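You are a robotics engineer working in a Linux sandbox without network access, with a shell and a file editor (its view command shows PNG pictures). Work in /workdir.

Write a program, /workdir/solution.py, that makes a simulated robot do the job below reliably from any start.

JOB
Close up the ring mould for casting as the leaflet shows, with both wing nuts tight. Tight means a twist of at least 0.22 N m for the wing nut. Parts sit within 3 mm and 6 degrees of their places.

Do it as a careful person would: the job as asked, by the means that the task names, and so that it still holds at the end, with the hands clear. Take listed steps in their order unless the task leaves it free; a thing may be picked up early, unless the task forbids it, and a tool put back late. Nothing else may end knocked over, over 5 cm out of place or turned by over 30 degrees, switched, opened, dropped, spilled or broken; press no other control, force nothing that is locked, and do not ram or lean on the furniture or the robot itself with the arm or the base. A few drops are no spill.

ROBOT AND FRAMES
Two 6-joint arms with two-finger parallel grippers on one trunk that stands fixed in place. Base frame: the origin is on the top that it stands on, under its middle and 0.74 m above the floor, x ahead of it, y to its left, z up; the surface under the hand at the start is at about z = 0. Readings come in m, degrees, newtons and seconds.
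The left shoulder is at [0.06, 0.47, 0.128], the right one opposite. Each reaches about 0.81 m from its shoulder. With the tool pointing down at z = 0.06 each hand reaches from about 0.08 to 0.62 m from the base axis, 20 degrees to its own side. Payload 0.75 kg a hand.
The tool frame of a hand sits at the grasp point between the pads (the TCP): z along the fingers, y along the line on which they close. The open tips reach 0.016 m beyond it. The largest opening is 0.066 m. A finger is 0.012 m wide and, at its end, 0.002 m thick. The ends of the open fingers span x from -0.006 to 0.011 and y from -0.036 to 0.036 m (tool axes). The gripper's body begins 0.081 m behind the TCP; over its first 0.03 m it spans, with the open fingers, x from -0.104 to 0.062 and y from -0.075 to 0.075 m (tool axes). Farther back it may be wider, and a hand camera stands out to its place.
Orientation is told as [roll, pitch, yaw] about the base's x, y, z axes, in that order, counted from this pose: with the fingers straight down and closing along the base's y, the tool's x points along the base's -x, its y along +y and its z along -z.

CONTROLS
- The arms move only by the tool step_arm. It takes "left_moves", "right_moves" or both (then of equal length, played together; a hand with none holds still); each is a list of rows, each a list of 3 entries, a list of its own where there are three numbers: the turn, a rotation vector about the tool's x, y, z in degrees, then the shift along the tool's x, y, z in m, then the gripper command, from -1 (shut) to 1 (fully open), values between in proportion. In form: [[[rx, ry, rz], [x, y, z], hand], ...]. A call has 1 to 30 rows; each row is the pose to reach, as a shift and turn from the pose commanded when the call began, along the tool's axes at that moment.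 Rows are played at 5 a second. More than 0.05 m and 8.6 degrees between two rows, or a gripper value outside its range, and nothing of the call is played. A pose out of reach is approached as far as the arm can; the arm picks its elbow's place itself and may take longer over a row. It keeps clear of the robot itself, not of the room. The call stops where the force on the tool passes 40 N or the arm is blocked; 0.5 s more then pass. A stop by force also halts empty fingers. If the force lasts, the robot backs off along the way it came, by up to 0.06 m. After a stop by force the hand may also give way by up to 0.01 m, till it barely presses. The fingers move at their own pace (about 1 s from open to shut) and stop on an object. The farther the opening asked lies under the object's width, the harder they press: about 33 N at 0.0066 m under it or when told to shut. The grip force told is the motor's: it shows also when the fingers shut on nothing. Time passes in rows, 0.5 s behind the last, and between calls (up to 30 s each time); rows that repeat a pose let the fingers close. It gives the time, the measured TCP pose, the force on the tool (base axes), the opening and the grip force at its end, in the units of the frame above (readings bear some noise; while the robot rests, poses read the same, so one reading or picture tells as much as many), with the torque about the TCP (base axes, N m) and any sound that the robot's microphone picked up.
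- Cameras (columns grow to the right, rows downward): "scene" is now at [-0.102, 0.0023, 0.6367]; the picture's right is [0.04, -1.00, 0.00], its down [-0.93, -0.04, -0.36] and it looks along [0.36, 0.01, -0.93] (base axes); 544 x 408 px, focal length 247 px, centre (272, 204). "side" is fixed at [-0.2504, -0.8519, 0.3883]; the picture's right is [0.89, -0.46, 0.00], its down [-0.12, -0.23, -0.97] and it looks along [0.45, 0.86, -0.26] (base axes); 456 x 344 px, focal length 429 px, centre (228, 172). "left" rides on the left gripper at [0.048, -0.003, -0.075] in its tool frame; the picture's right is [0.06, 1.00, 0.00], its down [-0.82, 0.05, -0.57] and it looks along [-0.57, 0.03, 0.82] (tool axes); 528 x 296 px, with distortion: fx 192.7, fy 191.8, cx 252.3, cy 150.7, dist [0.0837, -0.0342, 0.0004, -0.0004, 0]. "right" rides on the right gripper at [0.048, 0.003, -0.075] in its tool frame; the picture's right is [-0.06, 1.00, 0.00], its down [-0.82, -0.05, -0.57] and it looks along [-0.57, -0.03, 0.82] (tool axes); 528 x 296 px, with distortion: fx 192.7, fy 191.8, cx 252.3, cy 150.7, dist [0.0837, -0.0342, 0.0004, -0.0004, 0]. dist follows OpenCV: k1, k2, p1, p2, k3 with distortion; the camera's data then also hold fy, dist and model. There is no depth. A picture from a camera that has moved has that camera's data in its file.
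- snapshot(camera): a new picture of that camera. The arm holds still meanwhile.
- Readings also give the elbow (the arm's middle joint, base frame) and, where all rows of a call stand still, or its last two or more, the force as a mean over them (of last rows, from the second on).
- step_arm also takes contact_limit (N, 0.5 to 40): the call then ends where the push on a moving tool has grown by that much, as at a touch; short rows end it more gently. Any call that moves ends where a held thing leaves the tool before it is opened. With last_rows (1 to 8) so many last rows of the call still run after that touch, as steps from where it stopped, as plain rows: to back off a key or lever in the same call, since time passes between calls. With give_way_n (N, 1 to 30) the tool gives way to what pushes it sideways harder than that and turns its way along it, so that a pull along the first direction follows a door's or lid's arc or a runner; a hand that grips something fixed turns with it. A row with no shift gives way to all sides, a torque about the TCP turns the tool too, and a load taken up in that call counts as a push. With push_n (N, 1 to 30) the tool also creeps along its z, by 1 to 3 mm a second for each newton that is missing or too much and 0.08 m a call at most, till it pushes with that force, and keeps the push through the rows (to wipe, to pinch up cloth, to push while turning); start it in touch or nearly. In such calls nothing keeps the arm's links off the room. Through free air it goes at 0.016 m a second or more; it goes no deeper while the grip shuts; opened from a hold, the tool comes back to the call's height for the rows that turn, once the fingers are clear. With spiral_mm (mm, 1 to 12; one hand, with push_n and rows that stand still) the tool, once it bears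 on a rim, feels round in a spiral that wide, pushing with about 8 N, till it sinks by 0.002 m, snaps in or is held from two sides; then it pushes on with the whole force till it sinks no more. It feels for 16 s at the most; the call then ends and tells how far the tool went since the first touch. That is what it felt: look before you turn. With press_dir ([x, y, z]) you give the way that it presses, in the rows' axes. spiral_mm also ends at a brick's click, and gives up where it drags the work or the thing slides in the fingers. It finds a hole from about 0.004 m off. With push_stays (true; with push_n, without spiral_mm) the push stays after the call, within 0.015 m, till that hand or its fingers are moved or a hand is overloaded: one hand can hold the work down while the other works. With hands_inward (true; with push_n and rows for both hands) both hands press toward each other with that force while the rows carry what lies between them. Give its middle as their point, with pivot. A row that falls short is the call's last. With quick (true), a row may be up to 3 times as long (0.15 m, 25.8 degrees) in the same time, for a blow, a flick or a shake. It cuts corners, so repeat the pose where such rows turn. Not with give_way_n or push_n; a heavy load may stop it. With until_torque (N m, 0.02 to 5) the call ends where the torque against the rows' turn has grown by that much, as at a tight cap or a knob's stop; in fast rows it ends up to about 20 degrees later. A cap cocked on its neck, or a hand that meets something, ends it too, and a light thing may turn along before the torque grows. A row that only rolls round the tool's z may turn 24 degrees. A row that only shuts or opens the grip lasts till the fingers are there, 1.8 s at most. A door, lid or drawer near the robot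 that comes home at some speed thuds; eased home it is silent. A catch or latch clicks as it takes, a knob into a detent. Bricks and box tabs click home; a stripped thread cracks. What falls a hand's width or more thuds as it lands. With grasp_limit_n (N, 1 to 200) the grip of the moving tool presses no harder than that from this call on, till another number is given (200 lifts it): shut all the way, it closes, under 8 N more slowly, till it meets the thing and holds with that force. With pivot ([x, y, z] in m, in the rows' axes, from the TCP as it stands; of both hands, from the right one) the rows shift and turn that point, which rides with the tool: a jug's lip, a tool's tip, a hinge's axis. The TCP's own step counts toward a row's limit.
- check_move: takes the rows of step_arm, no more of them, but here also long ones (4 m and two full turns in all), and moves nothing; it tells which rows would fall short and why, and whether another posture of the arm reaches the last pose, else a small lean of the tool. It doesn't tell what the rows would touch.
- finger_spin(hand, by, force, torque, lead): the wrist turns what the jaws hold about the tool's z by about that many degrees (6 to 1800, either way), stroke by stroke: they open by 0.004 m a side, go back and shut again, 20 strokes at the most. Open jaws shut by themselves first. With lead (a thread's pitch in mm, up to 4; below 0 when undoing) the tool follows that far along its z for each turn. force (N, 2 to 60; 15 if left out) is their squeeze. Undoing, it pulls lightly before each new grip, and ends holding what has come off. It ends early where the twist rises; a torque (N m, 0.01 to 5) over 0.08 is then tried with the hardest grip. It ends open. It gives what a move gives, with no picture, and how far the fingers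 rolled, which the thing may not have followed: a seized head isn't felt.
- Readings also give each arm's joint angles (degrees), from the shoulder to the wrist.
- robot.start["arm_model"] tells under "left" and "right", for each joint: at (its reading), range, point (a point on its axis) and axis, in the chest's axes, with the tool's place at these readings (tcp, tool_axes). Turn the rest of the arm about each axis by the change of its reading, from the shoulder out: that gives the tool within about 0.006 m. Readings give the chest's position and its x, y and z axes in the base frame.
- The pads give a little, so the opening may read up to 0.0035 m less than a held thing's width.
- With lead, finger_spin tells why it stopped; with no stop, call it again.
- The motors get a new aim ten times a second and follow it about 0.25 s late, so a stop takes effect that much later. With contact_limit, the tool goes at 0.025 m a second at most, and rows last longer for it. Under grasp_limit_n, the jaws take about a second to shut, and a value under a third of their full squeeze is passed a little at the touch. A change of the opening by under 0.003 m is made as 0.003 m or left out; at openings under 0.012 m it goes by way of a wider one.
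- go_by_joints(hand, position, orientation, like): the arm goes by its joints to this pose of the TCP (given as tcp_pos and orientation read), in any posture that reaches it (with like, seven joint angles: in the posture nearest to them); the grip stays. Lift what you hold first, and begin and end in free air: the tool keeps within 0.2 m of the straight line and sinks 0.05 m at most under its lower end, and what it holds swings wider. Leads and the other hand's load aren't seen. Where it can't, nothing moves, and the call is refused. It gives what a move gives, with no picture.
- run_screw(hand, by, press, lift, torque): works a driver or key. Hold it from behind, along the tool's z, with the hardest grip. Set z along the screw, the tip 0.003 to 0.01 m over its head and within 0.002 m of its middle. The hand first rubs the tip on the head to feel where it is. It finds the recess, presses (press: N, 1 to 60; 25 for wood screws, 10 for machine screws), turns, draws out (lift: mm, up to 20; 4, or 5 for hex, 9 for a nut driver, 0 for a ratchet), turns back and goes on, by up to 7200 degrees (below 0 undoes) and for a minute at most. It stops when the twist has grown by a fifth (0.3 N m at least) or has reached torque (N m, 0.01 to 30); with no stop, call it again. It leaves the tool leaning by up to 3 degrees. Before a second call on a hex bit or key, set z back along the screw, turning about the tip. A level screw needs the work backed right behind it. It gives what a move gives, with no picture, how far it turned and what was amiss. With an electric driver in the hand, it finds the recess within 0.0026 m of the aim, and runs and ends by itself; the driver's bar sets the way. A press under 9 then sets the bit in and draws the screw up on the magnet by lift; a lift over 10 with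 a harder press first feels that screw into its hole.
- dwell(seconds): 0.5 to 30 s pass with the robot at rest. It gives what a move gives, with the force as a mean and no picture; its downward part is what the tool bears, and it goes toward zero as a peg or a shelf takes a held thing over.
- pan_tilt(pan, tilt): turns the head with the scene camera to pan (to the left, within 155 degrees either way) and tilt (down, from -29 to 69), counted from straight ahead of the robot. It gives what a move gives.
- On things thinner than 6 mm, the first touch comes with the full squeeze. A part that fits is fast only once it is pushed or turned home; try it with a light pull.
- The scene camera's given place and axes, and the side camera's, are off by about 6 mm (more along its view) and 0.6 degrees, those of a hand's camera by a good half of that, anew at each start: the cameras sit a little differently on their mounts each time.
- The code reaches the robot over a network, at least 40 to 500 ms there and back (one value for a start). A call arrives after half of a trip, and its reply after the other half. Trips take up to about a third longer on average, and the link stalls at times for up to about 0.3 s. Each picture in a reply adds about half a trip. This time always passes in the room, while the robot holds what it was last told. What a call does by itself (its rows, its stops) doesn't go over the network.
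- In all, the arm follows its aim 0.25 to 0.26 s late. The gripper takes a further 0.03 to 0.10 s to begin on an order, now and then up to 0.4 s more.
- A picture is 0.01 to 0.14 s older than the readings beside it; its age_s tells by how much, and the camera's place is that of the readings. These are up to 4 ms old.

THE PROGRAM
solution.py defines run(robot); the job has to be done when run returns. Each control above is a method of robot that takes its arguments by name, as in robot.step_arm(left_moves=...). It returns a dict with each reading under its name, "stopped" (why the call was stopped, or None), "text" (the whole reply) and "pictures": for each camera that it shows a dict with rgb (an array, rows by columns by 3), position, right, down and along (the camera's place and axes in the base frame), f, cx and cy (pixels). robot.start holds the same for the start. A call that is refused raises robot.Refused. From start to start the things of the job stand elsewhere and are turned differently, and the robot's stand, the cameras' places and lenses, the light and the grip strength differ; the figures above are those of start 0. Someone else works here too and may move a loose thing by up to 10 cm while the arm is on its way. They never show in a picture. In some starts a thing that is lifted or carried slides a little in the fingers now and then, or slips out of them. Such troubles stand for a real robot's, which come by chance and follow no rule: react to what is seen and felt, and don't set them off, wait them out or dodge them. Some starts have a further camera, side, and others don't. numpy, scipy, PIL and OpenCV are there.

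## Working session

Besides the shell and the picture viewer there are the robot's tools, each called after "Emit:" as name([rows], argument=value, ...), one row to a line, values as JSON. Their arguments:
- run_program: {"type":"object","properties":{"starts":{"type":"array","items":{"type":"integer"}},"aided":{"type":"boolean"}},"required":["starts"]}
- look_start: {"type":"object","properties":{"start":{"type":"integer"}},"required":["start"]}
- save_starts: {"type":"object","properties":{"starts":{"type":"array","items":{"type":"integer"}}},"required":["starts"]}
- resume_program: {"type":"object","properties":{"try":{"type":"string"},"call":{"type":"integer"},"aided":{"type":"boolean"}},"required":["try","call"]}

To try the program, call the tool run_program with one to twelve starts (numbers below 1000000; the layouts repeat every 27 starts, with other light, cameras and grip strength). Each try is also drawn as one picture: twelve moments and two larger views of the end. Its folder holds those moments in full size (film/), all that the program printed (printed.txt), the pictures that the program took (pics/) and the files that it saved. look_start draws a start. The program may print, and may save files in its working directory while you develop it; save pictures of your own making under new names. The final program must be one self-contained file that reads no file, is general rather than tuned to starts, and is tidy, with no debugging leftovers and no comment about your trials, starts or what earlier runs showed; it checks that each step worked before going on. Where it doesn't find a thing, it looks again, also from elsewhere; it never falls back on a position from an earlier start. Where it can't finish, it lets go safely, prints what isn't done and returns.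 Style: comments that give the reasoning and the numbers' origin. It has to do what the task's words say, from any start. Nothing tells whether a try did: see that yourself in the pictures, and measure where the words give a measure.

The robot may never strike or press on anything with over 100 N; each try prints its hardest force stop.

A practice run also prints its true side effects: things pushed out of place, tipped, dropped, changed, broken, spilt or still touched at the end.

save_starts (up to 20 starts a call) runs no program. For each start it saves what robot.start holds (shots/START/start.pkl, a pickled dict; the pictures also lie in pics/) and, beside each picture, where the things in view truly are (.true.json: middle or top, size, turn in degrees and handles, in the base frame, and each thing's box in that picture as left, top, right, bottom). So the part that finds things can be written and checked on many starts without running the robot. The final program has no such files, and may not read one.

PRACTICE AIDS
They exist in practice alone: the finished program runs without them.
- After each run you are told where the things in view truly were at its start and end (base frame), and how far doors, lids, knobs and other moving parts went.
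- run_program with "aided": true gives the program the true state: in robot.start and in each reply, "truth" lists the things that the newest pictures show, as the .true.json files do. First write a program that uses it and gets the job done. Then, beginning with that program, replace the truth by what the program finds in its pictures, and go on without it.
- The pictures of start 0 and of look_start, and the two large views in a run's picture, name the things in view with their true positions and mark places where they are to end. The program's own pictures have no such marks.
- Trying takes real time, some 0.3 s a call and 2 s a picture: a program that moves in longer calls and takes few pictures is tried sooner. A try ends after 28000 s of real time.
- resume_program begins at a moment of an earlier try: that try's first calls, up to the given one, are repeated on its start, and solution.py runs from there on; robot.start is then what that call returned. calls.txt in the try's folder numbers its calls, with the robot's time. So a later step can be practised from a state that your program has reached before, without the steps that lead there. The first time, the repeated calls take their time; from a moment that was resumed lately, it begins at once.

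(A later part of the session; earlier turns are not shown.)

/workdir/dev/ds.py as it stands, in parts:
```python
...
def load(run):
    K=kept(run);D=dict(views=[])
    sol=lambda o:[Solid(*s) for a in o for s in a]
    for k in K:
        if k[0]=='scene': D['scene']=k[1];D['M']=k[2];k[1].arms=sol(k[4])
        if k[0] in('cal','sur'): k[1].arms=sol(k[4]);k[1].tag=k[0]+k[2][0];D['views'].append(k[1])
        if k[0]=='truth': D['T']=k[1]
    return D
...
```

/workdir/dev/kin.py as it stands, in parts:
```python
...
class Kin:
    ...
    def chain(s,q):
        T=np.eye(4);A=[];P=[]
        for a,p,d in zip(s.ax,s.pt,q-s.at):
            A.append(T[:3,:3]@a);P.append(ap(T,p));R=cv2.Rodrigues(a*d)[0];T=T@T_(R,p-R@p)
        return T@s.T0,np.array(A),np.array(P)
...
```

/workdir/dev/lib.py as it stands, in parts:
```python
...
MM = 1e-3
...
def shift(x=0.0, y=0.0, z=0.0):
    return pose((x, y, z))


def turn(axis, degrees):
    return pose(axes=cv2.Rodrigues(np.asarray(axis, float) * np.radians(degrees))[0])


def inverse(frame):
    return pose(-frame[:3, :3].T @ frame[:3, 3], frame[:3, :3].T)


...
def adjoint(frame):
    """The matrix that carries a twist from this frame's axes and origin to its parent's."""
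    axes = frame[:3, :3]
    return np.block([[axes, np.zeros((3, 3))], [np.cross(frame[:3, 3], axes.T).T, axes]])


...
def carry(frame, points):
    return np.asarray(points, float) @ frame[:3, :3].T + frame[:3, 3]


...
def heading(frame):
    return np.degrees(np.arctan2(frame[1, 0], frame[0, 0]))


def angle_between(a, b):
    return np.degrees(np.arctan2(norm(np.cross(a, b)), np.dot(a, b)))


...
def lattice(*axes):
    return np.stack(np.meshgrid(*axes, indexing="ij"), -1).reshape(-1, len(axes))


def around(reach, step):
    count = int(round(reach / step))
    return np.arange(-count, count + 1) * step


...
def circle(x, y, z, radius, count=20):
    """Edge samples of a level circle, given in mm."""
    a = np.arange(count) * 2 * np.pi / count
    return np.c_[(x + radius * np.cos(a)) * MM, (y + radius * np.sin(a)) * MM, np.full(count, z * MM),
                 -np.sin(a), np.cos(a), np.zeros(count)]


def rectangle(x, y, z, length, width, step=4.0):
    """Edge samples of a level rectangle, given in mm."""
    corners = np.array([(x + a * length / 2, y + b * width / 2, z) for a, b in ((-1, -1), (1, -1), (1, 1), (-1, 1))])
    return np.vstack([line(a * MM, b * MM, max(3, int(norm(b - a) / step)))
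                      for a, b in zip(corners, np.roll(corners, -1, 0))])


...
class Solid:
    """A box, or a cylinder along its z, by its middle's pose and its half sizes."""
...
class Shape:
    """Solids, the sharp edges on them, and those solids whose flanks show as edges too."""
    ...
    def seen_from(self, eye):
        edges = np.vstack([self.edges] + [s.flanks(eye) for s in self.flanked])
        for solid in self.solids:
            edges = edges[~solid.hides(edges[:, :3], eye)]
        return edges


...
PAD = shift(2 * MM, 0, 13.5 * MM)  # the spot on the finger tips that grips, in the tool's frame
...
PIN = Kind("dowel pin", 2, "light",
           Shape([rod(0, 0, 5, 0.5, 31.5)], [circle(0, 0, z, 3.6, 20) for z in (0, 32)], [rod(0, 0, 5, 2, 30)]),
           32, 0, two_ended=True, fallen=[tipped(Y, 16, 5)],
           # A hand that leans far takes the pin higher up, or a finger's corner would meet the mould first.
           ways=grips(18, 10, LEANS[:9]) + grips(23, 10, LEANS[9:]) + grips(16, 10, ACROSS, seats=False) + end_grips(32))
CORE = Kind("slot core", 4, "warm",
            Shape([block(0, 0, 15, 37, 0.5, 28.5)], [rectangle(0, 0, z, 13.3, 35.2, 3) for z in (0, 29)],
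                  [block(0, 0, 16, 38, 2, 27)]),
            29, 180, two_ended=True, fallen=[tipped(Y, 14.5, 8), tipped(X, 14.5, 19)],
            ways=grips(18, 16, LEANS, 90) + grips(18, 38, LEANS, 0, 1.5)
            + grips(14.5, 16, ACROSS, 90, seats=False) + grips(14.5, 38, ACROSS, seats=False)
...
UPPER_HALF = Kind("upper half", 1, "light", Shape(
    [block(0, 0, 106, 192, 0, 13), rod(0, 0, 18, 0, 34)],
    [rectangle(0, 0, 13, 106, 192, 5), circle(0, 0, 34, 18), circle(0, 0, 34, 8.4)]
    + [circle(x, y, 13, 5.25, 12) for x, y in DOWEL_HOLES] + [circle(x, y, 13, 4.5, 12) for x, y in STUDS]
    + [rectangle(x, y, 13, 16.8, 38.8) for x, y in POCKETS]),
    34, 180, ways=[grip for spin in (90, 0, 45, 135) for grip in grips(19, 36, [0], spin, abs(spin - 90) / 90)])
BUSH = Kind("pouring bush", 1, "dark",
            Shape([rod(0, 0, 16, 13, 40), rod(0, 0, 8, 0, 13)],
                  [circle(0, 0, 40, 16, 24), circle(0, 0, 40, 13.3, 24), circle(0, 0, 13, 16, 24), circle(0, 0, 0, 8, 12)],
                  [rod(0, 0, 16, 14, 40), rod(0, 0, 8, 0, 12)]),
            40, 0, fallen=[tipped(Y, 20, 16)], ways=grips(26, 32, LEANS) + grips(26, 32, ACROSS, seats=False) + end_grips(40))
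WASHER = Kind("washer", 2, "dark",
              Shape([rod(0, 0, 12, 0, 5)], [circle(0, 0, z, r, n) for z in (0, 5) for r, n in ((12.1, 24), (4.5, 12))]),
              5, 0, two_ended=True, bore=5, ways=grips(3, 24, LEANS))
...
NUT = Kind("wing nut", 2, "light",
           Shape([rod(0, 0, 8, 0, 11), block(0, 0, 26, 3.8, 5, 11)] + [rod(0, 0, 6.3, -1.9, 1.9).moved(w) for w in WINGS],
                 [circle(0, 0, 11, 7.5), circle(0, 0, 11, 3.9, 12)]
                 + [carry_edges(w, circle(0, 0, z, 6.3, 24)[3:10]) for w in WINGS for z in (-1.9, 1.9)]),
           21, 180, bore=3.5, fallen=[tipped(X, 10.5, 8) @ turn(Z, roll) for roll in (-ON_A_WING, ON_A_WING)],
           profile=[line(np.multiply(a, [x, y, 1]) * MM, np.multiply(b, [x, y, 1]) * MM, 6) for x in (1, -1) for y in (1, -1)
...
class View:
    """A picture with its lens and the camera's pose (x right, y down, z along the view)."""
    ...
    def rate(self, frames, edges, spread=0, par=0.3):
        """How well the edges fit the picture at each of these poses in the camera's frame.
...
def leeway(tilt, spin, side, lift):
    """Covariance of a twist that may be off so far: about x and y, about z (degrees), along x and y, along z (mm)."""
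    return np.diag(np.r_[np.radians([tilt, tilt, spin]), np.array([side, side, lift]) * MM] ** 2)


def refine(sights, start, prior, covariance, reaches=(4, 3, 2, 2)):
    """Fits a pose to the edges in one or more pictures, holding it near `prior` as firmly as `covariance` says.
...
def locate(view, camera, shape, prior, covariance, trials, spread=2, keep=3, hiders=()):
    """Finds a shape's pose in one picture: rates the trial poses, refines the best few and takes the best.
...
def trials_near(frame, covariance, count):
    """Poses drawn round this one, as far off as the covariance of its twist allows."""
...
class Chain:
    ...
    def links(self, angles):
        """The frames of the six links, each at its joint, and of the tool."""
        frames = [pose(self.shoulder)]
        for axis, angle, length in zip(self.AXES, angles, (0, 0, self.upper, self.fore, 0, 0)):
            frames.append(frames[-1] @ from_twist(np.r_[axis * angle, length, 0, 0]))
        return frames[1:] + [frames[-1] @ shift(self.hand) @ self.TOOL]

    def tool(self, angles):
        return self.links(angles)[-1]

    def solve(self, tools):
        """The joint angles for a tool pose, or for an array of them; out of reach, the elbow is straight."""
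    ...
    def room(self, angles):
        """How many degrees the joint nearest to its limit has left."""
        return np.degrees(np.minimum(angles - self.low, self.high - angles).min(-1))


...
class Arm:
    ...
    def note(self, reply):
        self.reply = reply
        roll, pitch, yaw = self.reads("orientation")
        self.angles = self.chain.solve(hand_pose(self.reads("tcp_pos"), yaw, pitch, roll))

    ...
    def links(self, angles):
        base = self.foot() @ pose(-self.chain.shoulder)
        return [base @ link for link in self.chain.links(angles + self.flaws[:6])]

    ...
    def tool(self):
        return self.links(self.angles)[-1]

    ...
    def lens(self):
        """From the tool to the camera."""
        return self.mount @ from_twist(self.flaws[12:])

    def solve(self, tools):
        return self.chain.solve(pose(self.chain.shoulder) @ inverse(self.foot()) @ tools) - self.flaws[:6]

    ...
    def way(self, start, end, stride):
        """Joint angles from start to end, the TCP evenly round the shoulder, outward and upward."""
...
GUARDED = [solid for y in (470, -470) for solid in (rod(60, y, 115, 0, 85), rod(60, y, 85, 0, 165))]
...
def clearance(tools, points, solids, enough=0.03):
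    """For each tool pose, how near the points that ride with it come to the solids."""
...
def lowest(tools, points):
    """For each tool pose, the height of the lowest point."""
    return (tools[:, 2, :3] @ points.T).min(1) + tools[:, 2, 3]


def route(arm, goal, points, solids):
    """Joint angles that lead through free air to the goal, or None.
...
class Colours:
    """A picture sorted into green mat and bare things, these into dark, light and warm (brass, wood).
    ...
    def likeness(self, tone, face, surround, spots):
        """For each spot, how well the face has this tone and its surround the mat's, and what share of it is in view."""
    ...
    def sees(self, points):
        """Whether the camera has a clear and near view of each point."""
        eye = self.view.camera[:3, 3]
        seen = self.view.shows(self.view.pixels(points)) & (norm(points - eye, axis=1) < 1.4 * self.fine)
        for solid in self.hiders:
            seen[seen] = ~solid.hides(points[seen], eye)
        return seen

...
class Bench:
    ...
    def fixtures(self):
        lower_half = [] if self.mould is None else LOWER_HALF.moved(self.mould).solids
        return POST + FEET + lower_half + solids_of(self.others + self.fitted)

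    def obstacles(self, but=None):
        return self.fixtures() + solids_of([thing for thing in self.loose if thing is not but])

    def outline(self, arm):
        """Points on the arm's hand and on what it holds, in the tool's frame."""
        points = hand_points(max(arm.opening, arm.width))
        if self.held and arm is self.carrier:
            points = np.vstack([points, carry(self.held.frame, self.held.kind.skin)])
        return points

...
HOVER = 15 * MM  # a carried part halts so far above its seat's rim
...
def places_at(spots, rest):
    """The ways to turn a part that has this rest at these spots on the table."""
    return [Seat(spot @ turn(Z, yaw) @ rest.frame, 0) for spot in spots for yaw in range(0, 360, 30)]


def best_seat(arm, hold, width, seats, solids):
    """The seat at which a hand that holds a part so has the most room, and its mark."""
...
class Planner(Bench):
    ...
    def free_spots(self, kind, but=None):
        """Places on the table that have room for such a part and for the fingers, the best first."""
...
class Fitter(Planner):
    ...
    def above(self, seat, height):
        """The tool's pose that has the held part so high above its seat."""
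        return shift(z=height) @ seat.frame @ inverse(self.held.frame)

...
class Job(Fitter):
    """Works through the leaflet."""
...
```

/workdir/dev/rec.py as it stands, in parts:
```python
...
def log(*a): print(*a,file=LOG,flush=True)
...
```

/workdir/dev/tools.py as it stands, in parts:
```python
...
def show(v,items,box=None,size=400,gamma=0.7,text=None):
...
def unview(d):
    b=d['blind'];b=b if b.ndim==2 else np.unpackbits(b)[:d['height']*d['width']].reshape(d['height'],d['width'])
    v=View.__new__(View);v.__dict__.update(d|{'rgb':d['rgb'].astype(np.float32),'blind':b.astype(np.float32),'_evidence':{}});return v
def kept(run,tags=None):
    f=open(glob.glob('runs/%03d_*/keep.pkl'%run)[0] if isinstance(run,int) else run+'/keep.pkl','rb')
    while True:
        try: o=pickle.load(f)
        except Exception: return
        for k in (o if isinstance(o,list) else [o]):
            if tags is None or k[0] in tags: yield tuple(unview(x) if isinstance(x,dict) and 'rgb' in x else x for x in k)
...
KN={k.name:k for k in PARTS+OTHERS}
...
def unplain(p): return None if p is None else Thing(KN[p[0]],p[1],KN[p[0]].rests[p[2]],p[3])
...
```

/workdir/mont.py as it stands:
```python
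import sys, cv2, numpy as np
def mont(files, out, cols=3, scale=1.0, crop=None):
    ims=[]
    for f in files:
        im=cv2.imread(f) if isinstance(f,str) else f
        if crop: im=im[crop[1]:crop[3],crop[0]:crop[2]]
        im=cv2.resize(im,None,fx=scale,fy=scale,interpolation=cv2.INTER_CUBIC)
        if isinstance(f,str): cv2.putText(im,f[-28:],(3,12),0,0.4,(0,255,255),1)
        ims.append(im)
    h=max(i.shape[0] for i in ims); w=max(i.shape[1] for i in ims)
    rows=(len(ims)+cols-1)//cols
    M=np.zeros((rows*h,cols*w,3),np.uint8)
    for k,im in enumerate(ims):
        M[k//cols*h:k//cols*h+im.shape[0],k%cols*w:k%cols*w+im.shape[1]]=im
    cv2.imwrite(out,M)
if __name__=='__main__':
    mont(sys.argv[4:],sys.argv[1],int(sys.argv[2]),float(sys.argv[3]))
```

View /workdir/v/a.png

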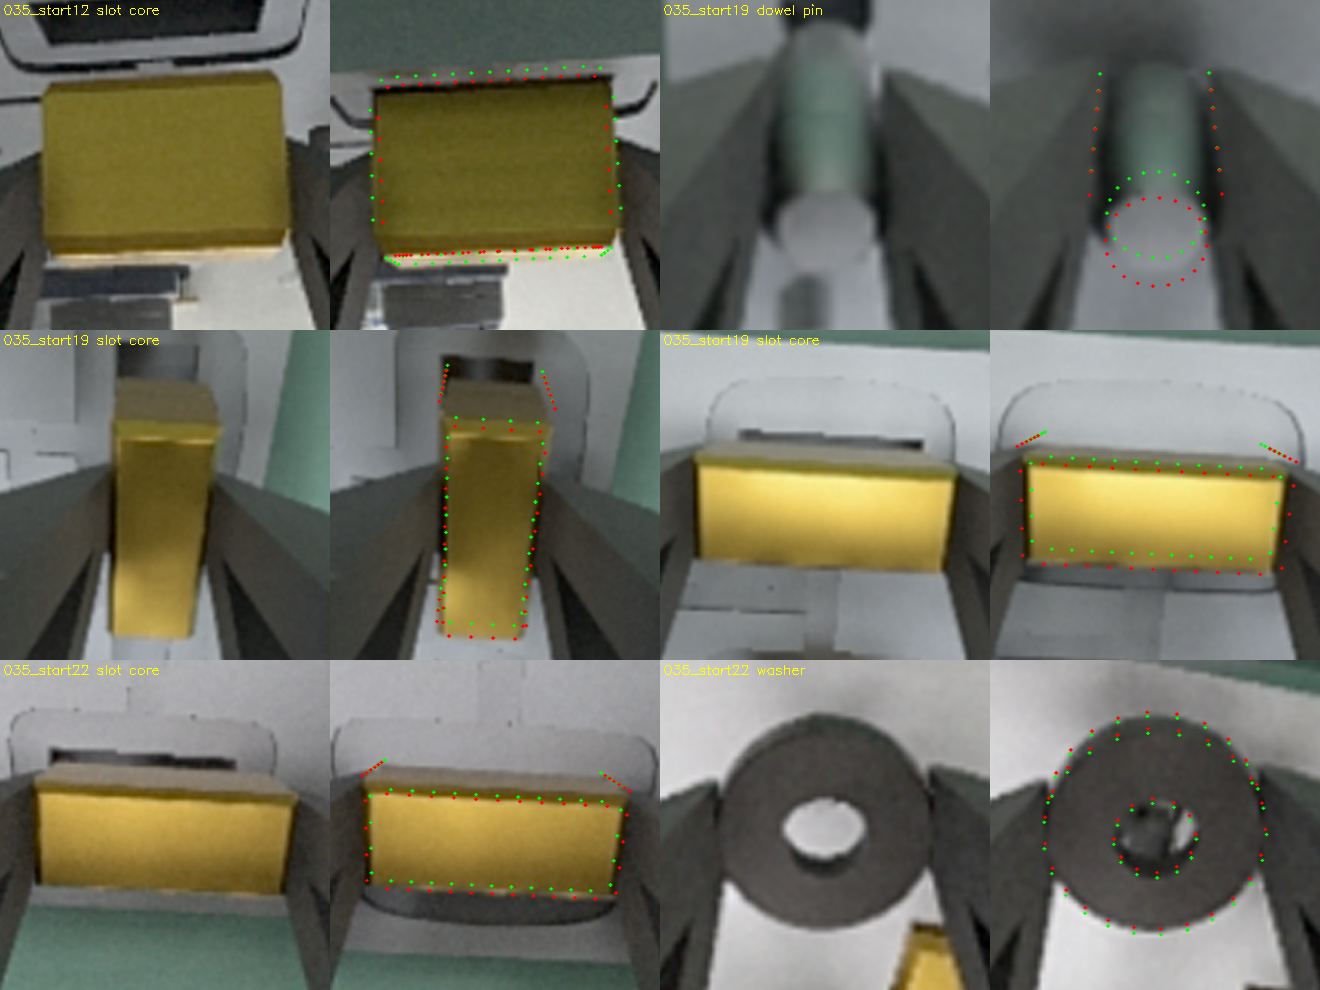

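```bash
cd /workdir; cat > dev/u3.py <<'E'
from tools import *
D=pickle.load(open('dev/held.pkl','rb'))
def mid(k,h): return carry(h,Z*k.height/2)
def lateral(k,v,lens,tool,hold,sx,sz,n=200,spread=1):
    up=tool[2,:3];side=np.cross(Y,up);side/=norm(side)
    C=np.zeros((6,6));C[:3,:3]=np.radians(0.4)**2*np.eye(3);C[3:,3:]=(sx*MM)**2*np.outer(side,side)+(sz*MM)**2*np.outer(up,up)+(0.3*MM)**2*np.outer(Y,Y)
    A=adjoint(inverse(hold)@PAD);C=A@C@A.T
    return locate(v,lens,k.shape,hold,C,trials_near(hold,C,n),spread=spread)
if __name__=='__main__':
  for kn in KN:
    k=KN[kn];S=[s for s in D if s['kind']==kn and s['recs'][0]['tilt']%180 in(0,1,179) and abs((s['recs'][0]['tool']@s['start'])[2,2])>0.9]
    if not S: continue
    R=[]
    for s in S:
        r=s['recs'][0];v=unview(r['view']);up=r['tool'][2,:3];side=np.cross(Y,up);side/=norm(side);B=np.array([side,Y,up])
        e0=B@(r['true']-mid(k,s['start']))*1e3
        if e0[2]<-2.3: continue
        row=[e0]
        for sx,sz in((1.2,0.3),(1.2,0.6)):
            f=lateral(k,v,r['lens'],r['tool'],s['start'],sx,sz);row.append(B@(r['true']-mid(k,f.frame))*1e3)
        R.append(row)
    R=np.array(R);print(kn,len(R))
    for i in range(R.shape[1]): print('   mean',R[:,i].mean(0),'rms',np.sqrt((R[:,i]**2).mean(0)),'max',abs(R[:,i]).max(0))
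E
python3 dev/u3.py
```

```text
upper half 21
   mean [-0.27 -0.24  0.84] rms [0.5  0.61 0.95] max [1.07 1.09 1.65]
   mean [-0.17 -0.23  0.97] rms [0.52 0.6  1.05] max [1.07 1.04 1.73]
   mean [-0.18 -0.23  0.98] rms [0.52 0.6  1.06] max [1.07 1.04 1.74]
slot core 92
   mean [-0.2   0.03  0.42] rms [0.83 0.59 0.69] max [2.2  1.23 1.75]
   mean [-0.61  0.01  0.59] rms [0.88 0.61 0.76] max [2.47 1.31 1.81]
   mean [-0.7   0.02  0.81] rms [0.97 0.6  0.95] max [2.43 1.3  2.04]
pouring bush 20
   mean [-0.55  0.06  0.89] rms [1.14 0.64 1.23] max [2.44 1.46 3.12]
   mean [-0.64  0.06  0.62] rms [1.09 0.65 0.86] max [2.88 1.53 2.1 ]
   mean [-0.64  0.06  0.5 ] rms [1.08 0.64 0.72] max [2.83 1.53 1.66]
wing nut 44
   mean [ 0.01  0.07 -0.09] rms [0.78 0.79 0.45] max [1.64 1.66 1.28]
   mean [ 0.2   0.07 -0.11] rms [0.72 0.76 0.47] max [1.64 1.62 1.29]
   mean [ 0.25  0.06 -0.17] rms [0.75 0.76 0.53] max [1.58 1.64 1.36]
washer 41
   mean [-0.29 -0.21  0.22] rms [0.77 0.71 0.54] max [1.98 1.62 1.21]
   mean [-0.3  -0.2   0.44] rms [0.84 0.71 0.67] max [2.03 1.56 1.51]
   mean [-0.59 -0.21  1.04] rms [0.95 0.7  1.24] max [2.3  1.56 2.35]
dowel pin 50
   mean [0.08 0.   0.27] rms [0.81 0.57 0.72] max [1.97 1.29 1.91]
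   mean [-0.03 -0.02  0.28] rms [0.98 0.58 0.68] max [3.64 1.26 1.76]
   mean [-0.06 -0.02  0.34] rms [0.95 0.58 0.68] max [3.39 1.26 1.55]
```

```bash
cd /workdir; cat > dev/u4.py <<'E'
from u3 import *
# how much do parts truly move in the fingers between the pictures of one carry?
for kn in KN:
    k=KN[kn];S=[s for s in D if s['kind']==kn and len(s['recs'])>1 and int(s['run'][:3])>=16]
    if not S: continue
    R=[]
    for s in S:
        r0=s['recs'][0];up=r0['tool'][2,:3];side=np.cross(Y,up);side/=norm(side);B=np.array([side,Y,up])
        d=np.array([B@(r['true']-r0['true'])*1e3 for r in s['recs'][1:]]);R+=list(d)
        if abs(d[:,2]).max()>2.0 and abs(d).max()<20: print('    ',kn,s['run'],d[:,2],[r['tilt'] for r in s['recs']])
    R=np.array(R);R=R[abs(R).max(1)<20];print(kn,len(R),R.mean(0),R.std(0))
E
python3 dev/u4.py
```

```text
upper half 19 [ 0.11 -0.02 -0.07] [0.5  0.46 0.42]
slot core 145 [-0.01  0.04  0.32] [0.47 0.43 0.42]
pouring bush 37 [ 0.21 -0.06 -0.03] [0.51 0.45 0.44]
     wing nut 028_start1 [-0.31 -2.77] [0, 0, 0]
     wing nut 028_start16 [-0.98 -2.68] [2, 0, 0]
     wing nut 028_start20 [-1.05 -2.29] [1, 0, 0]
     wing nut 035_start19 [-0.7 -3.7] [0, 0, 0]
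     wing nut 035_start22 [-1.29 -5.77] [0, 0, 0]
wing nut 78 [ 0.23 -0.05 -0.42] [0.98 1.03 0.97]
     washer 016_start0 [3.33] [1, 2]
washer 63 [-0.03  0.1   0.25] [0.43 0.46 0.56]
dowel pin 76 [-0.13 -0.04 -0.06] [0.45 0.52 0.5 ]
```

```bash
cd /workdir; cat > dev/u5.py <<'E'
from u3 import *
import copy
def variant(k,extra):
    k2=copy.copy(k);k2.shape=Shape(k.shape.solids,[k.shape.edges]+extra,k.shape.flanked);return k2
V={'slot core':[CORE,variant(CORE,[rectangle(0,0,z,16,38,3) for z in(1.4,27.6)])],
   'dowel pin':[PIN,variant(PIN,[circle(0,0,z,5.05,20) for z in(1.4,30.6)])],'pouring bush':[BUSH],'washer':[WASHER],'wing nut':[NUT]}
def search(k,v,lens,tool,hold,pen):
    up=tool[2,:3];side=np.cross(Y,up);side/=norm(side)
    xs=around(3,0.25);H=np.array([shift(*(x*MM*side))@hold for x in xs])
    e=k.shape.seen_from(carry(inverse(hold),lens[:3,3]))
    m=v.rate(inverse(lens)@H,e)-pen*xs**2
    return H[m.argmax()]
for kn,ks in V.items():
    k=KN[kn];S=[s for s in D if s['kind']==kn and s['recs'][0]['tilt']%180 in(0,1,179) and abs((s['recs'][0]['tool']@s['start'])[2,2])>0.9]
    R=[];names=[]
    for s in S:
        r=s['recs'][0];v=unview(r['view']);up=r['tool'][2,:3];side=np.cross(Y,up);side/=norm(side);B=np.array([side,Y,up])
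        e0=B@(r['true']-mid(k,s['start']))*1e3
        if e0[2]<-2.3: continue
        row=[e0[0]]
        for kk in ks:
            row.append((B@(r['true']-mid(k,lateral(kk,v,r['lens'],r['tool'],s['start'],1.0,0.4).frame))*1e3)[0])
            for pen in(0.01,0.03): row.append((B@(r['true']-mid(k,search(kk,v,r['lens'],r['tool'],s['start'],pen)))*1e3)[0])
        R.append(row);names.append(s['run'])
    R=np.array(R);print(kn,len(R));print('  mean',R.mean(0),'\n  std ',R.std(0),'\n  max ',abs(R).max(0))
E
python3 dev/u5.py
```

```text
slot core 92
  mean [-0.2  -0.63 -0.46 -0.4  -0.62 -0.4  -0.34] 
  std  [0.8  0.64 0.73 0.7  0.61 0.66 0.65] 
  max  [2.2  2.45 2.69 2.19 2.31 2.19 2.19]
dowel pin 50
  mean [ 0.08  0.04 -0.1  -0.06 -0.33 -0.21 -0.12] 
  std  [0.8  0.83 0.88 0.79 0.91 0.81 0.79] 
  max  [1.97 2.15 2.42 2.05 3.52 2.3  2.05]
pouring bush 20
  mean [-0.55 -0.64 -0.6  -0.59] 
  std  [1.   0.88 0.87 0.88] 
  max  [2.44 2.87 2.69 2.69]
washer 41
  mean [-0.29 -0.36 -0.05 -0.11] 
  std  [0.71 0.81 0.75 0.76] 
  max  [1.98 2.17 1.98 1.98]
wing nut 44
  mean [0.01 0.21 0.33 0.24] 
  std  [0.78 0.7  0.76 0.74] 
  max  [1.64 1.64 1.72 1.66]
```

```bash
cd /workdir; cat > dev/u6.py <<'E'
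from u3 import *
def scores(k,v,lens,hold,way,xs):
    H=np.array([shift(*(x*MM*way))@hold for x in xs]);e=k.shape.seen_from(carry(inverse(hold),lens[:3,3]))
    return H,v.rate(inverse(lens)@H,e)
zs=np.arange(-1,12.1,0.25)
def gain(k,v,r,hold):
    H,m=scores(k,v,r['lens'],hold,-r['tool'][2,:3],zs);far=zs>=2.5
    return m[far].max()-m[zs<=1].max(),zs[far][m[far].argmax()]
for kn in KN:
    k=KN[kn];S=[s for s in D if s['kind']==kn and s['recs'][0]['tilt']%180 in(0,1,179) and abs((s['recs'][0]['tool']@s['start'])[2,2])>0.9]
    G=[]
    for s in S:
        r=s['recs'][0];v=unview(r['view']);up=r['tool'][2,:3];side=np.cross(Y,up);side/=norm(side)
        if up@(r['true']-mid(k,s['start']))<-2.3e-3: continue
        xs=around(8,0.25);H,m=scores(k,v,r['lens'],s['start'],side,xs);ref=H[(m-0.02*xs**2).argmax()]
        for q in s['recs'][1:3]:
            if abs(up@(q['true']-r['true']))>1.5e-3: continue
            v=unview(q['view']);G.append([*gain(k,v,q,ref),*gain(k,v,q,shift(*(3.5*MM*up))@ref),*gain(k,v,q,s['start'])])
    if not G: continue
    G=np.array(G);print(kn,len(G),'no slide: gain pct 50/90/100',np.percentile(G[:,0],[50,90,100]),'| 3.5 slide: gain pct 5/20/50',np.percentile(G[:,2],[5,20,50]),'found',np.percentile(G[G[:,2]>0.06,3],[0,10,50,90,100]),'| no reference',np.percentile(G[:,4],[50,90,100]))
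E
python3 dev/u6.py
```

```text
upper half 19 no slide: gain pct 50/90/100 [-0.18 -0.13 -0.07] | 3.5 slide: gain pct 5/20/50 [0.14 0.17 0.18] found [3.25 3.25 3.75 4.   4.  ] | no reference [-0.17 -0.05 -0.02]
slot core 87 no slide: gain pct 50/90/100 [-0.07 -0.03  0.01] | 3.5 slide: gain pct 5/20/50 [-0.01  0.08  0.11] found [2.5  2.8  3.5  4.7  5.75] | no reference [-0.07 -0.03  0.05]
pouring bush 18 no slide: gain pct 50/90/100 [-0.17 -0.11 -0.05] | 3.5 slide: gain pct 5/20/50 [0.04 0.15 0.18] found [3.   3.12 3.5  3.88 4.25] | no reference [-0.17 -0.1  -0.08]
wing nut 69 no slide: gain pct 50/90/100 [-0.15 -0.01  0.13] | 3.5 slide: gain pct 5/20/50 [0.03 0.14 0.22] found [ 2.5   2.8   3.75  5.25 10.25] | no reference [-0.13  0.01  0.13]
washer 41 no slide: gain pct 50/90/100 [-0.08 -0.    0.04] | 3.5 slide: gain pct 5/20/50 [0.   0.04 0.1 ] found [2.5  2.75 3.5  5.5  6.25] | no reference [-0.06  0.02  0.09]
dowel pin 48 no slide: gain pct 50/90/100 [-0.11 -0.02  0.04] | 3.5 slide: gain pct 5/20/50 [0.   0.06 0.11] found [ 2.5  2.5  3.5  4.1 12. ] | no reference [-0.1   0.03  0.21]
```

```bash
cd /workdir; cat > dev/u7.py <<'E'
from tools import *
import lib
def load(run,cp,call=None):
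    S=pickle.load(open('runs/%s/cp/%d.pkl'%(run,cp),'rb'))
    class R: start=S['start']
    job=Job(R());job.mould=S['mould'];job.last_place=S['last']
    for k,v in S['lists'].items(): setattr(job,k,[unplain(p) for p in v])
    for a,d in zip(job.arms,S['arms']): a.__dict__.update(d)
    job.vantages=[(job.arms[i],t,w.astype(float)) for i,t,w in S['vantages']]
    if call:
        L=pickle.load(open('runs/%s/log.pkl'%run,'rb'))[1]
        for a in job.arms: a.note([l for l in L[:call] if 'left_tcp_pos' in l[2]][-1][2])
    return job
if __name__=='__main__':
    job=load('035_start12',249,333);arm=job.arms[0];arm.opening=0
    k=list(kept('runs/035_start12',['held']))[-1];job.held=unplain(k[3]);job.carrier=arm
    job.loose=[t for t in job.loose if t.kind is not CORE]
    print(np.degrees(arm.angles),arm.tool[:3,3],np.degrees(arm.chain.low),np.degrees(arm.chain.high))
    for rest in CORE.rests:
        places=places_at(job.free_spots(CORE)[:6],rest);place,mark=best_seat(arm,job.held.frame,arm.width,places,job.obstacles())
        goal=job.above(place,HOVER);print(mark,place.frame[:3,3],np.degrees(arm.solve(goal)),route(arm,goal,job.outline(arm),job.obstacles()) is not None)
        path=arm.way(arm.angles,arm.solve(goal),0.012);tools=np.array([arm.links(a)[-1] for a in path])
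        print(arm.chain.room(path).round(0),(clearance(tools,job.outline(arm),job.obstacles()+GUARDED)*1e3).round(0),(lowest(tools,job.outline(arm))*1e3).round(0))
E
python3 dev/u7.py
```

```text
[  51.47  -27.45   44.84   40.91  109.44 -126.93] [ 0.24 -0.03  0.07] [-174.99 -182.78   12.   -175.02   12.   -174.95] [175.01  -8.78 166.78 174.98 125.96 175.05]
-4.473142624985671 [0.12 0.16 0.  ] [100.14 -27.63  50.03 -61.44  63.24  99.38] False
[ 16.  16.  16.  16.  16.  16.  15.  15.  15.  15.  15.  14.  14.  14.  13.  13.  13.  12.  12.  11.  10.   9.   8.   6.   5.   3.   2.   0.  -1.  -3.  -6. -10. -12.
 -12. -12. -12. -12. -12. -12. -12. -12. -12. -12. -12. -12. -12. -12. -12. -12. -12. -12. -12. -12. -12. -12. -12. -11.  -6.  -4.  -2.   0.   2.   4.   5.   6.   8.
   9.  11.  11.  12.  12.  13.  13.  13.  14.  14.  15.  15.  15.  16.  16.  16.  16.  17.  17.  17.  18.  18.  18.  18.  18.  19.  19.] [ 16.  14.  13.  12.  10.   9.   8.   7.   6.   5.   4.   3.   2.   1.   1.  -0.  -1.  -1.  -2.  -2.  -3.  -3.  -4.  -5.  -5.  -5.  -6.  -6.  -6.  -7.  -6.  -6.  -6.
  -5.  -5.  -4.  -3.  -3.  -3.  -3.  -3.  -3.  -3.  -4.  -4.  -5.  -5.  -7.  -7.  -7.  -6.  -7.  -7.  -8.  -9.  -9. -10. -10. -10. -10. -10. -10.  -8.  -7.  -6.  -4.
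  -3.  -2.  -0.   0.   1.   3.   4.   5.   6.   7.   8.   9.  10.  12.  14.  16.  18.  20.  20.  19.  18.  18.  18.  18.  17.  16.  15.] [37. 35. 34. 33. 31. 30. 29. 28. 27. 26. 25. 24. 23. 22. 22. 21. 20. 20. 19. 19. 18. 18. 18. 18. 17. 17. 17. 17. 17. 17. 17. 18. 18. 18. 18. 18. 18. 18. 18. 19. 19. 19.
 20. 20. 19. 19. 18. 17. 16. 16. 15. 14. 14. 13. 12. 12. 11. 11. 10. 10.  9.  9.  8.  8.  8.  7.  7.  7.  7.  7.  7.  7.  7.  7.  7.  7.  7.  7.  8.  8.  8.  9.  9. 10.
 10. 11. 11. 12. 13. 13. 14. 15. 15.]
-2.6324647576468774 [0.32 0.13 0.01] [ 60.34 -35.32  55.41  24.98  43.11 136.37] True
[17. 17. 18. 18. 19. 19. 19. 19. 19. 20. 20. 20. 20. 20. 20. 20. 20. 20. 20. 21. 21. 21. 21. 21. 21. 21. 21. 21. 22. 22. 22. 22. 22. 22. 22. 22. 22. 23. 23. 23. 23. 23.
 23. 23. 23. 23. 23. 24. 24. 24. 24. 24. 24. 24. 24. 24. 24. 25. 25. 25. 25. 25. 25. 25. 25. 25. 25. 25. 25. 26. 26. 26. 26. 26. 26. 26. 26. 26. 26. 26. 26. 26. 26. 26.
 26. 26. 27. 27. 27. 27. 27. 27. 27. 27. 27. 27. 27. 27. 27. 27. 27. 27. 27. 27. 27. 27. 27. 27.] [16. 15. 14. 13. 12. 12. 11. 10.  9.  8.  7.  7.  6.  5.  4.  4.  3.  3.  2.  1.  1.  0. -0.  1.  1.  1.  1.  2.  2.  2.  2.  2.  3.  3.  3.  2.  1.  1.  2.  3.  4.  5.
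  5.  6.  6.  6.  6.  7.  7.  8.  8.  8.  9.  9. 10. 10. 11. 12. 13. 14. 15. 15. 13. 12. 11. 10.  9.  9.  9.  8.  8.  9.  9. 10. 10. 11. 12. 12. 11. 11. 11. 11. 11. 11.
 12. 12. 13. 14. 15. 17. 18. 20. 21. 23. 25. 27. 30. 30. 30. 30. 30. 30. 30. 30. 30. 30. 30. 30.] [37. 36. 35. 34. 33. 33. 32. 31. 30. 29. 28. 28. 27. 26. 25. 25. 24. 24. 23. 22. 22. 21. 21. 20. 20. 19. 19. 19. 18. 18. 18. 17. 17. 17. 16. 16. 16. 16. 16. 15. 15. 15.
 15. 15. 15. 14. 14. 14. 14. 14. 14. 14. 14. 14. 13. 13. 13. 13. 13. 13. 13. 13. 13. 13. 13. 13. 13. 13. 13. 13. 13. 13. 12. 12. 12. 12. 12. 12. 12. 12. 12. 12. 12. 12.
 12. 12. 13. 13. 13. 13. 13. 13. 13. 13. 13. 13. 13. 14. 14. 14. 14. 14. 14. 15. 15. 15. 15. 15.]
-inf [0.32 0.01 0.02] [  76.73  -37.46  106.66 -137.88   75.29 -102.84] True
[ 16.  15.  13.  12.  11.   9.   8.   6.   4.   2.  -0.  -3.  -7. -12. -12. -12. -12. -13. -13. -13. -14. -14. -14. -14. -14. -13. -13. -13. -12. -12. -12. -12. -12.
 -12. -12. -12. -12.  -4.  -1.   1.   2.   4.   5.   6.   7.   8.   9.  10.  11.  12.  13.  14.  15.  16.  16.  17.  18.  19.  19.  20.  21.  22.  22.  23.  24.  24.
  25.  26.  26.  27.  27.  28.  29.] [ 15.  14.  12.  10.   9.   7.   6.   4.   3.   2.   1.  -1.  -2.  -3.  -4.  -5.  -6.  -5.  -5.  -4.  -4.  -3.  -3.  -2.  -2.  -1.  -2.  -1.  -0.   0.  -0.  -1.  -4.
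  -7. -10. -10.  -9.  -9. -10. -10. -10. -10. -10. -10. -10. -10. -10. -10. -10. -10. -10. -10.  -9. -10. -10. -10. -10. -10. -10. -10. -10. -10. -10. -10. -10. -10.
 -10. -10. -10. -10. -10.  -9.  -9.] [ 36.  35.  33.  31.  30.  28.  27.  25.  24.  23.  22.  20.  19.  18.  17.  16.  15.  14.  13.  12.  12.  11.  11.  11.  11.  11.  11.  11.  12.  12.  13.  13.  14.
  14.  11.   8.   5.   2.  -1.  -4.  -7. -10. -12. -15. -17. -20. -22. -24. -26. -28. -30. -32. -33. -35. -36. -38. -39. -40. -41. -42. -43. -43. -44. -45. -45. -45.
 -46. -46. -45. -45. -45. -44. -43.]
```

```bash
cd /workdir; cat > dev/u8.py <<'E'
from u7 import *
job=load('035_start26',271,283);arm=job.arms[0]
print(arm.tool[:3,3],heading(arm.tool))
K=[k for k in kept('runs/035_start26',['take'])]
i0=[i for i,k in enumerate(K) if len(k[3])>=6+3 and not any(p[0]=='upper half' for p in k[2]) and sum(p[0]=='slot core' for p in k[3])==4][0]
K=K[i0:i0+16];print([t for t in K[0][4] if 'upper' in t['name']])
pickle.dump([(k[1].__dict__,k[5],k[6]) for k in K],open('dev/half26.pkl','wb'))
ims=[show(k[1],[],'all',440,text=i) for i,k in enumerate(K) if i in(0,1,3,4,13,14)];mont(ims,'v/a.png',3)
E
python3 dev/u8.py; grep -E "CHECK|PLAN upper" runs/035_start26/log.txt | sed -n 7,9p; ls runs/035_start26/cp
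```

```text
[ 0.14 -0.05  0.09] -85.08604755536862
[{'name': 'upper mould half', 'centre': [0.147, -0.137, 0.03], 'size': [0.192, 0.106, 0.034], 'yaw': 94.0, 'tilt': 7, 'foot_top_z': [0.0, 0.059]}]
CHECKPOINT 271 t 455.0 
PLAN upper half right -5.1 lean 0 cost 0.0 open 50 half(112,-250)0.96 -> [142.96  49.41  23.97] 0.1s call 271
CHECKPOINT 343 t 660.1 
112.pkl
140.pkl
217.pkl
242.pkl
271.pkl
343.pkl
348.pkl
412.pkl
470.pkl
48.pkl
526.pkl
577.pkl
624.pkl
673.pkl
77.pkl
```

View /workdir/v/a.png

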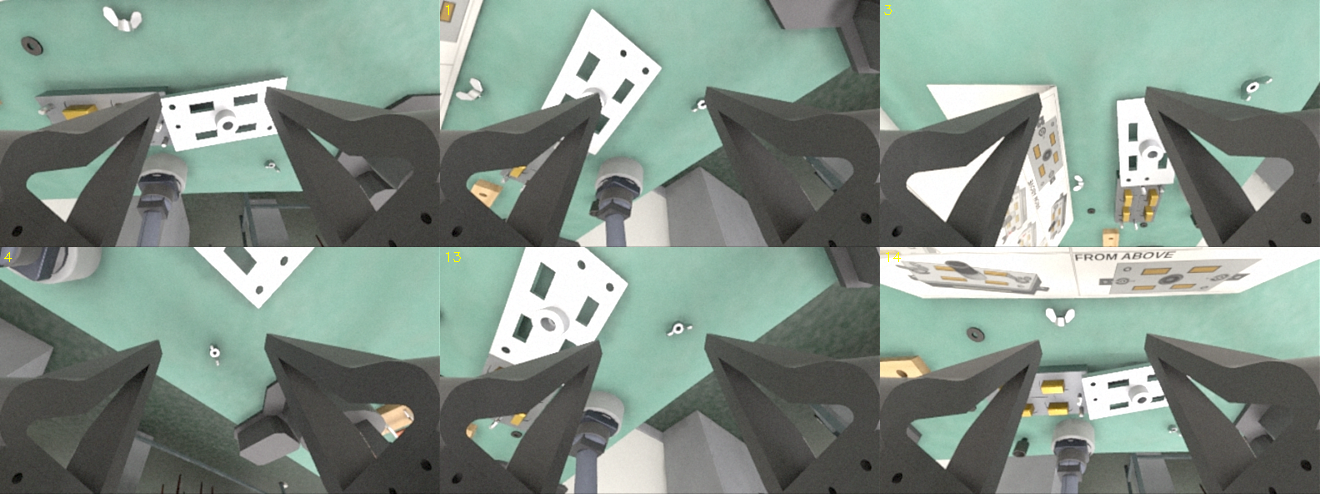

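```bash
cd /workdir; cat > dev/u9.py <<'E'
from u7 import *
import time
P=[]
for d,M,S in pickle.load(open('dev/half26.pkl','rb')):
    v=View.__new__(View);v.__dict__.update(d)
    job=globals().get('job') or load('035_start26',271,283)
    P.append(Colours(v,job.fixtures()+[Solid(*s) for s in S]))
def propped(kind,place,pictures):
    rest=kind.rests[0]
    frames=np.array([shift(*place[:2]+(x,y),0.01)@turn(Z,yaw) for x,y,yaw in lattice(around(0.21,0.015),around(0.21,0.015),range(0,180,10))])
    seen=[c.likeness(kind.tone,rest.face[:40],rest.surround[:40],frames) for c in pictures]
    frame=frames[np.argmax(sum(np.maximum(m,0)*s for m,s in seen))];print('seed',frame[:3,3],heading(frame))
    pictures=[c for c in pictures if c.sees(frame[None,:3,3])[0]];print(len(pictures))
    def sights(frame): return [(c.view,c.view.camera,kind.shape.seen_from(carry(inverse(frame),c.view.camera[:3,3]))) for c in pictures]
    for scale,spread in((1,6),(0.5,4),(0.25,2)):
        trials=trials_near(frame,leeway(8,6,12,15)*scale**2,4000)
        marks=sum(v.rate(inverse(cam)@trials,e,spread) for v,cam,e in sights(frame))
        frame=trials[marks.argmax()];print(frame[:3,3],frame[:3,2],marks.max()/len(pictures))
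    frame,_,share=refine(sights(frame),frame,frame,leeway(3,3,5,5),(5,4,3,2,2))
    return frame,share
if __name__=='__main__':
  for sub in (P,P[:1],P[:2],P[1:4],P[13:]):
    t=time.time();f,sh=propped(UPPER_HALF,job.arms[0].tool[:3,3],sub);print(carry(Wof(job.mould)@f,Z*.017)*1e3,heading(f),angle_between(f[:3,2],Z),sh,time.time()-t,'\n')
E
python3 dev/u9.py
```

```text
seed [ 0.15 -0.19  0.01] 10.0
4
[ 0.15 -0.15  0.02] [-0.17  0.06  0.98] 0.3399489428998038
[ 0.14 -0.13  0.01] [-0.16 -0.07  0.98] 0.40485103737039524
[ 0.14 -0.14  0.01] [-0.11 -0.09  0.99] 0.39892031074369105
[ 146.63 -136.46   28.9 ] 3.7849217485851763 7.440600168726903 0.8670454545454546 4.626767635345459 

seed [ 0.14 -0.13  0.01] 20.0
1
[ 0.14 -0.13  0.  ] [-0.01 -0.    1.  ] 0.5310591700819672
[ 0.14 -0.13  0.01] [ 0.   -0.11  0.99] 0.5422964856515524
[ 0.14 -0.13  0.01] [ 0.01 -0.11  0.99] 0.5292687110651554
[ 147.75 -136.48   30.07] 3.8898810595832543 7.2140222029680405 0.832089552238806 0.8706698417663574 

seed [ 0.18 -0.17  0.01] 110.0
2
[ 0.18 -0.17  0.03] [-0.37 -0.17  0.91] 0.13998008235833392
[ 0.16 -0.17  0.03] [-0.43 -0.11  0.89] 0.12146890200730791
[ 0.16 -0.16  0.03] [-0.51 -0.1   0.86] 0.04041410925029927
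[ 159.15 -165.44   50.03] 103.14291821112027 29.93576479483078 0.16367265469061876 1.4111886024475098 

seed [ 0.15 -0.19  0.01] 10.0
2
[ 0.15 -0.15  0.02] [-0.17  0.06  0.98] 0.33953410874341045
[ 0.14 -0.13  0.01] [-0.16 -0.07  0.98] 0.37089900407789456
[ 0.14 -0.14  0.01] [-0.11 -0.12  0.99] 0.3770481577957475
[ 146.73 -137.18   30.  ] 3.705724165321296 7.227855437188322 0.8948717948717949 1.5033202171325684 

seed [ 0.14 -0.13  0.01] 20.0
2
[ 0.15 -0.13  0.01] [-0.08 -0.28  0.96] 0.4004815883882892
[ 0.14 -0.13  0.01] [-0.04 -0.14  0.99] 0.42683352987413103
[ 0.14 -0.13  0.01] [-0.   -0.14  0.99] 0.4187518407488583
[ 146.44 -136.16   29.04] 3.659918430371108 7.103035464730288 0.7881548974943052 1.6551733016967773 
```

```bash
cd /workdir; python3 - <<'E'
s=open('dev/u9.py').read()
a=s.index('def propped');b=s.index("if __name__")
s=s[:a]+'''def propped(kind,place,pictures):
    rest=kind.rests[0]
    frames=np.array([shift(*place[:2]+(x,y),0.01)@turn(Z,yaw) for x,y,yaw in lattice(around(0.21,0.015),around(0.21,0.015),range(0,180,10))])
    marks=np.zeros(len(frames))
    for c in pictures:
        m,s=c.likeness(kind.tone,rest.face[:30],rest.surround[:30],frames)
        likely=m*s>0.05
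        if likely.any(): marks[likely]+=(m*s)[likely]*0.5+c.view.rate(inverse(c.view.camera)@frames[likely],kind.shape.edges[::2],6)
    out=[]
    for _ in range(3):
        frame=frames[marks.argmax()];print('seed',frame[:3,3],heading(frame),marks.max())
        marks[norm((frames-frame)[:,:3,[0,3]]*[0.1,1],axis=(1,2))<0.04]=-9
        near=[c.view for c in pictures if c.sees(frame[None,:3,3])[0]]
        if not near: continue
        def sights(frame): return [(v,v.camera,kind.shape.seen_from(carry(inverse(frame),v.camera[:3,3]))) for v in near]
        for scale,spread in((1,6),(0.5,4),(0.25,2)):
            trials=trials_near(frame,leeway(8,6,12,15)*scale**2,3000)
            frame=trials[np.argmax(sum(v.rate(inverse(cam)@trials,e,spread) for v,cam,e in sights(frame)))]
        frame,_,share=refine(sights(frame),frame,frame,leeway(3,3,5,5),(5,4,3,2,2));out.append((frame,share));print(len(near),share)
    return max(out,key=lambda o:o[1])
'''+s[b:]
open('dev/u9.py','w').write(s)
E
python3 dev/u9.py
```

```text
seed [ 0.14 -0.13  0.01] 10.0 3.4323151534572784
4 0.8156732891832229
seed [ 0.14 -0.07  0.01] 0.0 2.7054524880046804
seed [ 0.15 -0.17  0.01] 10.0 2.582928906899734
4 0.8686296715741789
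[ 146.63 -136.46   28.9 ] 3.7870572463803747 7.446478906501431 0.8686296715741789 5.535804986953735 

seed [ 0.14 -0.13  0.01] 10.0 0.732150667725151
1 0.8364312267657993
seed [ 0.15 -0.17  0.01] 10.0 0.5217631679581058
1 0.8327137546468402
seed [ 0.12 -0.11  0.01] 29.999999999999996 0.5118987846182238
1 0.8252788104089219
[ 147.75 -136.48   30.06] 3.8834688345149964 7.229209391046578 0.8364312267657993 1.4065544605255127 

seed [ 0.14 -0.13  0.01] 10.0 1.2222535394440577
1 0.8364312267657993
seed [ 0.15 -0.17  0.01] 10.0 0.8690565079787086
2 0.8934782608695652
seed [ 0.12 -0.14  0.01] 29.999999999999996 0.779804169035727
2 0.8831168831168831
[ 147.   -136.65   29.02] 3.714860812052299 7.4646490690020135 0.8934782608695652 2.2227675914764404 

seed [ 0.14 -0.13  0.01] 10.0 0.985549498185996
1 0.3974358974358974
seed [ 0.15 -0.19  0.01] 10.0 0.7816276590654285
2 0.8923076923076924
seed [ 0.14 -0.07  0.01] 0.0 0.7089711767085245
[ 146.74 -137.19   30.01] 3.7157960643991936 7.215437599863224 0.8923076923076924 1.637514352798462 

seed [ 0.14 -0.13  0.01] 10.0 1.0456351352491047
2 0.785876993166287
seed [ 0.14 -0.07  0.01] 0.0 0.881257321478859
seed [ 0.14 -0.08  0.01] 170.0 0.739465472659757
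2 0.3148148148148148
[ 146.44 -136.16   29.04] 3.6611197243917415 7.104764741394866 0.785876993166287 1.9888229370117188 
```

```bash
cd /workdir; grep -h -B2 -E "thread|NO THREAD" runs/030_*/log.txt runs/035_*/log.txt | grep -v "^--" | awk '/lowered|BLOCKED/{a=$0} /hold/{b=$0} /thread|THREAD/{print substr(a,1,32) " | " substr(b,1,75) " | " substr($0,1,55)}'
```

```text
  lowered [-1.41  0.64 -0.13] [- |   hold [ 0.    0.    0.    0.    0.   -0.75] 0.0153 T[-0.6 -0.9  0.6] tilt  |   thread [-0.16  0.89 -1.1 ] [-0.8  5.  -1.1] 0.0153 89
  lowered [ 0.46  1.46 -1.67] [0 |   hold [0. 0. 0. 0. 0. 1.] 0.0153 T[ 0.5 -1.   0.6] tilt 0 yaw 9.0 |   thread [ 0.67  1.53 -1.07] [ 1.   0.2 -0.2] 0.0153 90
  lowered [1.54 0.87 0.88] [2.3  |   hold [0.   0.   0.   0.   0.   0.25] 0.0153 T[-0.4 -0.7 -0. ] tilt 0 yaw  |   thread [ 0.66  1.46 -0.67] [0.1 0.  6.2] 0.0153 89.53
  lowered [ 1.01  1.01 -0.8 ] [0 |   hold [-0.  -0.   0.   0.   0.  -0.5] 0.0155 T[-0.  -0.8  1. ] tilt 0 yaw  |   thread [ 0.13  0.88 -1.5 ] [ 1.  -4.4  0.9] 0.0155 89
  lowered [ 1.28 -0.34 -1.42] [  |   hold [-0. -0.  0.  0.  0.  1.] 0.0153 T[-0.7  0.8  0.6] tilt 0 yaw -2.0 |   thread [ 1.56 -0.37 -0.95] [1.  1.3 1.9] 0.0153 90.03
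  lowered [-0.09 -1.08 -0.9 ] [  |   hold [-0.    0.    0.    0.    0.   -0.25] 0.0153 T[-0.8  0.7  1.1] tilt  |   thread [-0.19 -1.18 -1.57] [1.3 3.1 2.1] 0.0153 89.68
  lowered [ 0.12 -0.66 -1.17] [1 |   hold [-0.   0.  -0.   0.   0.   0.5] 0.0154 T[-0.1  0.8  0.9] tilt 0 yaw  |   thread [ 0.16 -0.76 -1.26] [0.6 0.9 3.5] 0.0154 89.54
  lowered [ 1.77 -0.96 -0.21] [0 |   hold [-0.   -0.    0.    0.    0.   -1.75] 0.0154 T[ 0.5  0.7 -0.2] tilt  |   thread [ 0.05 -0.76 -0.28] [1.6 4.2 2.2] 0.0154 89.55
  lowered [-0.18  0.46 -0.04] [0 |   hold [-0.  -0.  -0.   0.   0.   0.5] 0.0154 T[ 1.8 -0.6 -0.4] tilt 0 yaw  |   thread [-1.72  0.64 -0.14] [ 1.2  9.8 -3.2] 0.0154 89
  lowered [ 0.46  0.17 -0.11] [- |   hold [-0.   0.  -0.   0.   0.   1.5] 0.0154 T[ 1.9 -0.9 -1.6] tilt 0 yaw  |   thread [-1.71  1.08  1.09] [ 1.8  5.2 -1.6] 0.0154 89
  lowered [-0.19 -0.93 -1.13] [- |   hold [-0.   0.   0.   0.   0.   0.5] 0.0154 T[0.7 0.2 0.5] tilt 0 yaw 2.0 |   thread [-0.18 -0.85 -1.13] [ 0.8 -0.6 -1. ] 0.0154 89
  lowered [-0.66 -0.25 -1.14] [1 |   hold [ 0.    0.    0.    0.   -0.    0.75] 0.0154 T[ 0.8  0.3 -0.1] tilt  |   thread [-0.85 -0.3  -0.54] [ 2.9 14.2  1.2] 0.0154 89
  lowered [ 0.02 -0.83 -0.72] [- |   hold [-0.  0. -0.  0.  0.  0.] 0.0154 T[-0.5  0.7  0.6] tilt 0 yaw 44.0 |   thread [ 0.85 -0.62 -1.24] [-0.4 -3.1  6.9] 0.0154 89
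  lowered [-0.16 -0.86 -1.89] [  |   hold [ 0.   0.  -0.   0.   0.  -0.5] 0.0154 T[0.1 1.  1.6] tilt 0 yaw -17 |   thread [ 0.68 -1.21 -2.3 ] [-0.6 -3.3 10.2] 0.0154 88
  lowered [-0.1  -0.42 -0.96] [- |   hold [ 0.   -0.    0.    0.   -0.   -0.75] 0.0154 T[ 1.1 -1.3 -0. ] tilt  |   thread [-1.04 -0.11 -0.48] [ 1.4  4.4 -0.4] 0.0154 88
  lowered [-1.15  1.6  -2.4 ] [  |   hold [ 0. -0.  0.  0.  0. -2.] 0.0154 T[ 0.5 -1.1  0.9] tilt 0 yaw 11.0 |   thread [-0.04  1.49 -1.42] [ 1.4  5.4 -2. ] 0.0154 89
  lowered [-0.43 -1.25 -0.95] [- |   hold [-0.  -0.  -0.   0.   0.   0.5] 0.0154 T[0.8 0.8 0.1] tilt 0 yaw 4.0 |   thread [-0.7  -0.87 -0.45] [1.7 7.1 1.6] 0.0154 89.29
  lowered [ 0.28 -0.14 -0.67] [0 |   hold [ 0.   0.  -0.   0.   0.  -3.5] 0.0154 T[ 1.5  0.9 -0.8] tilt 0 yaw  |   thread [-0.58  0.28  0.21] [ 2.6 10.5  2.6] 0.0154 89
```

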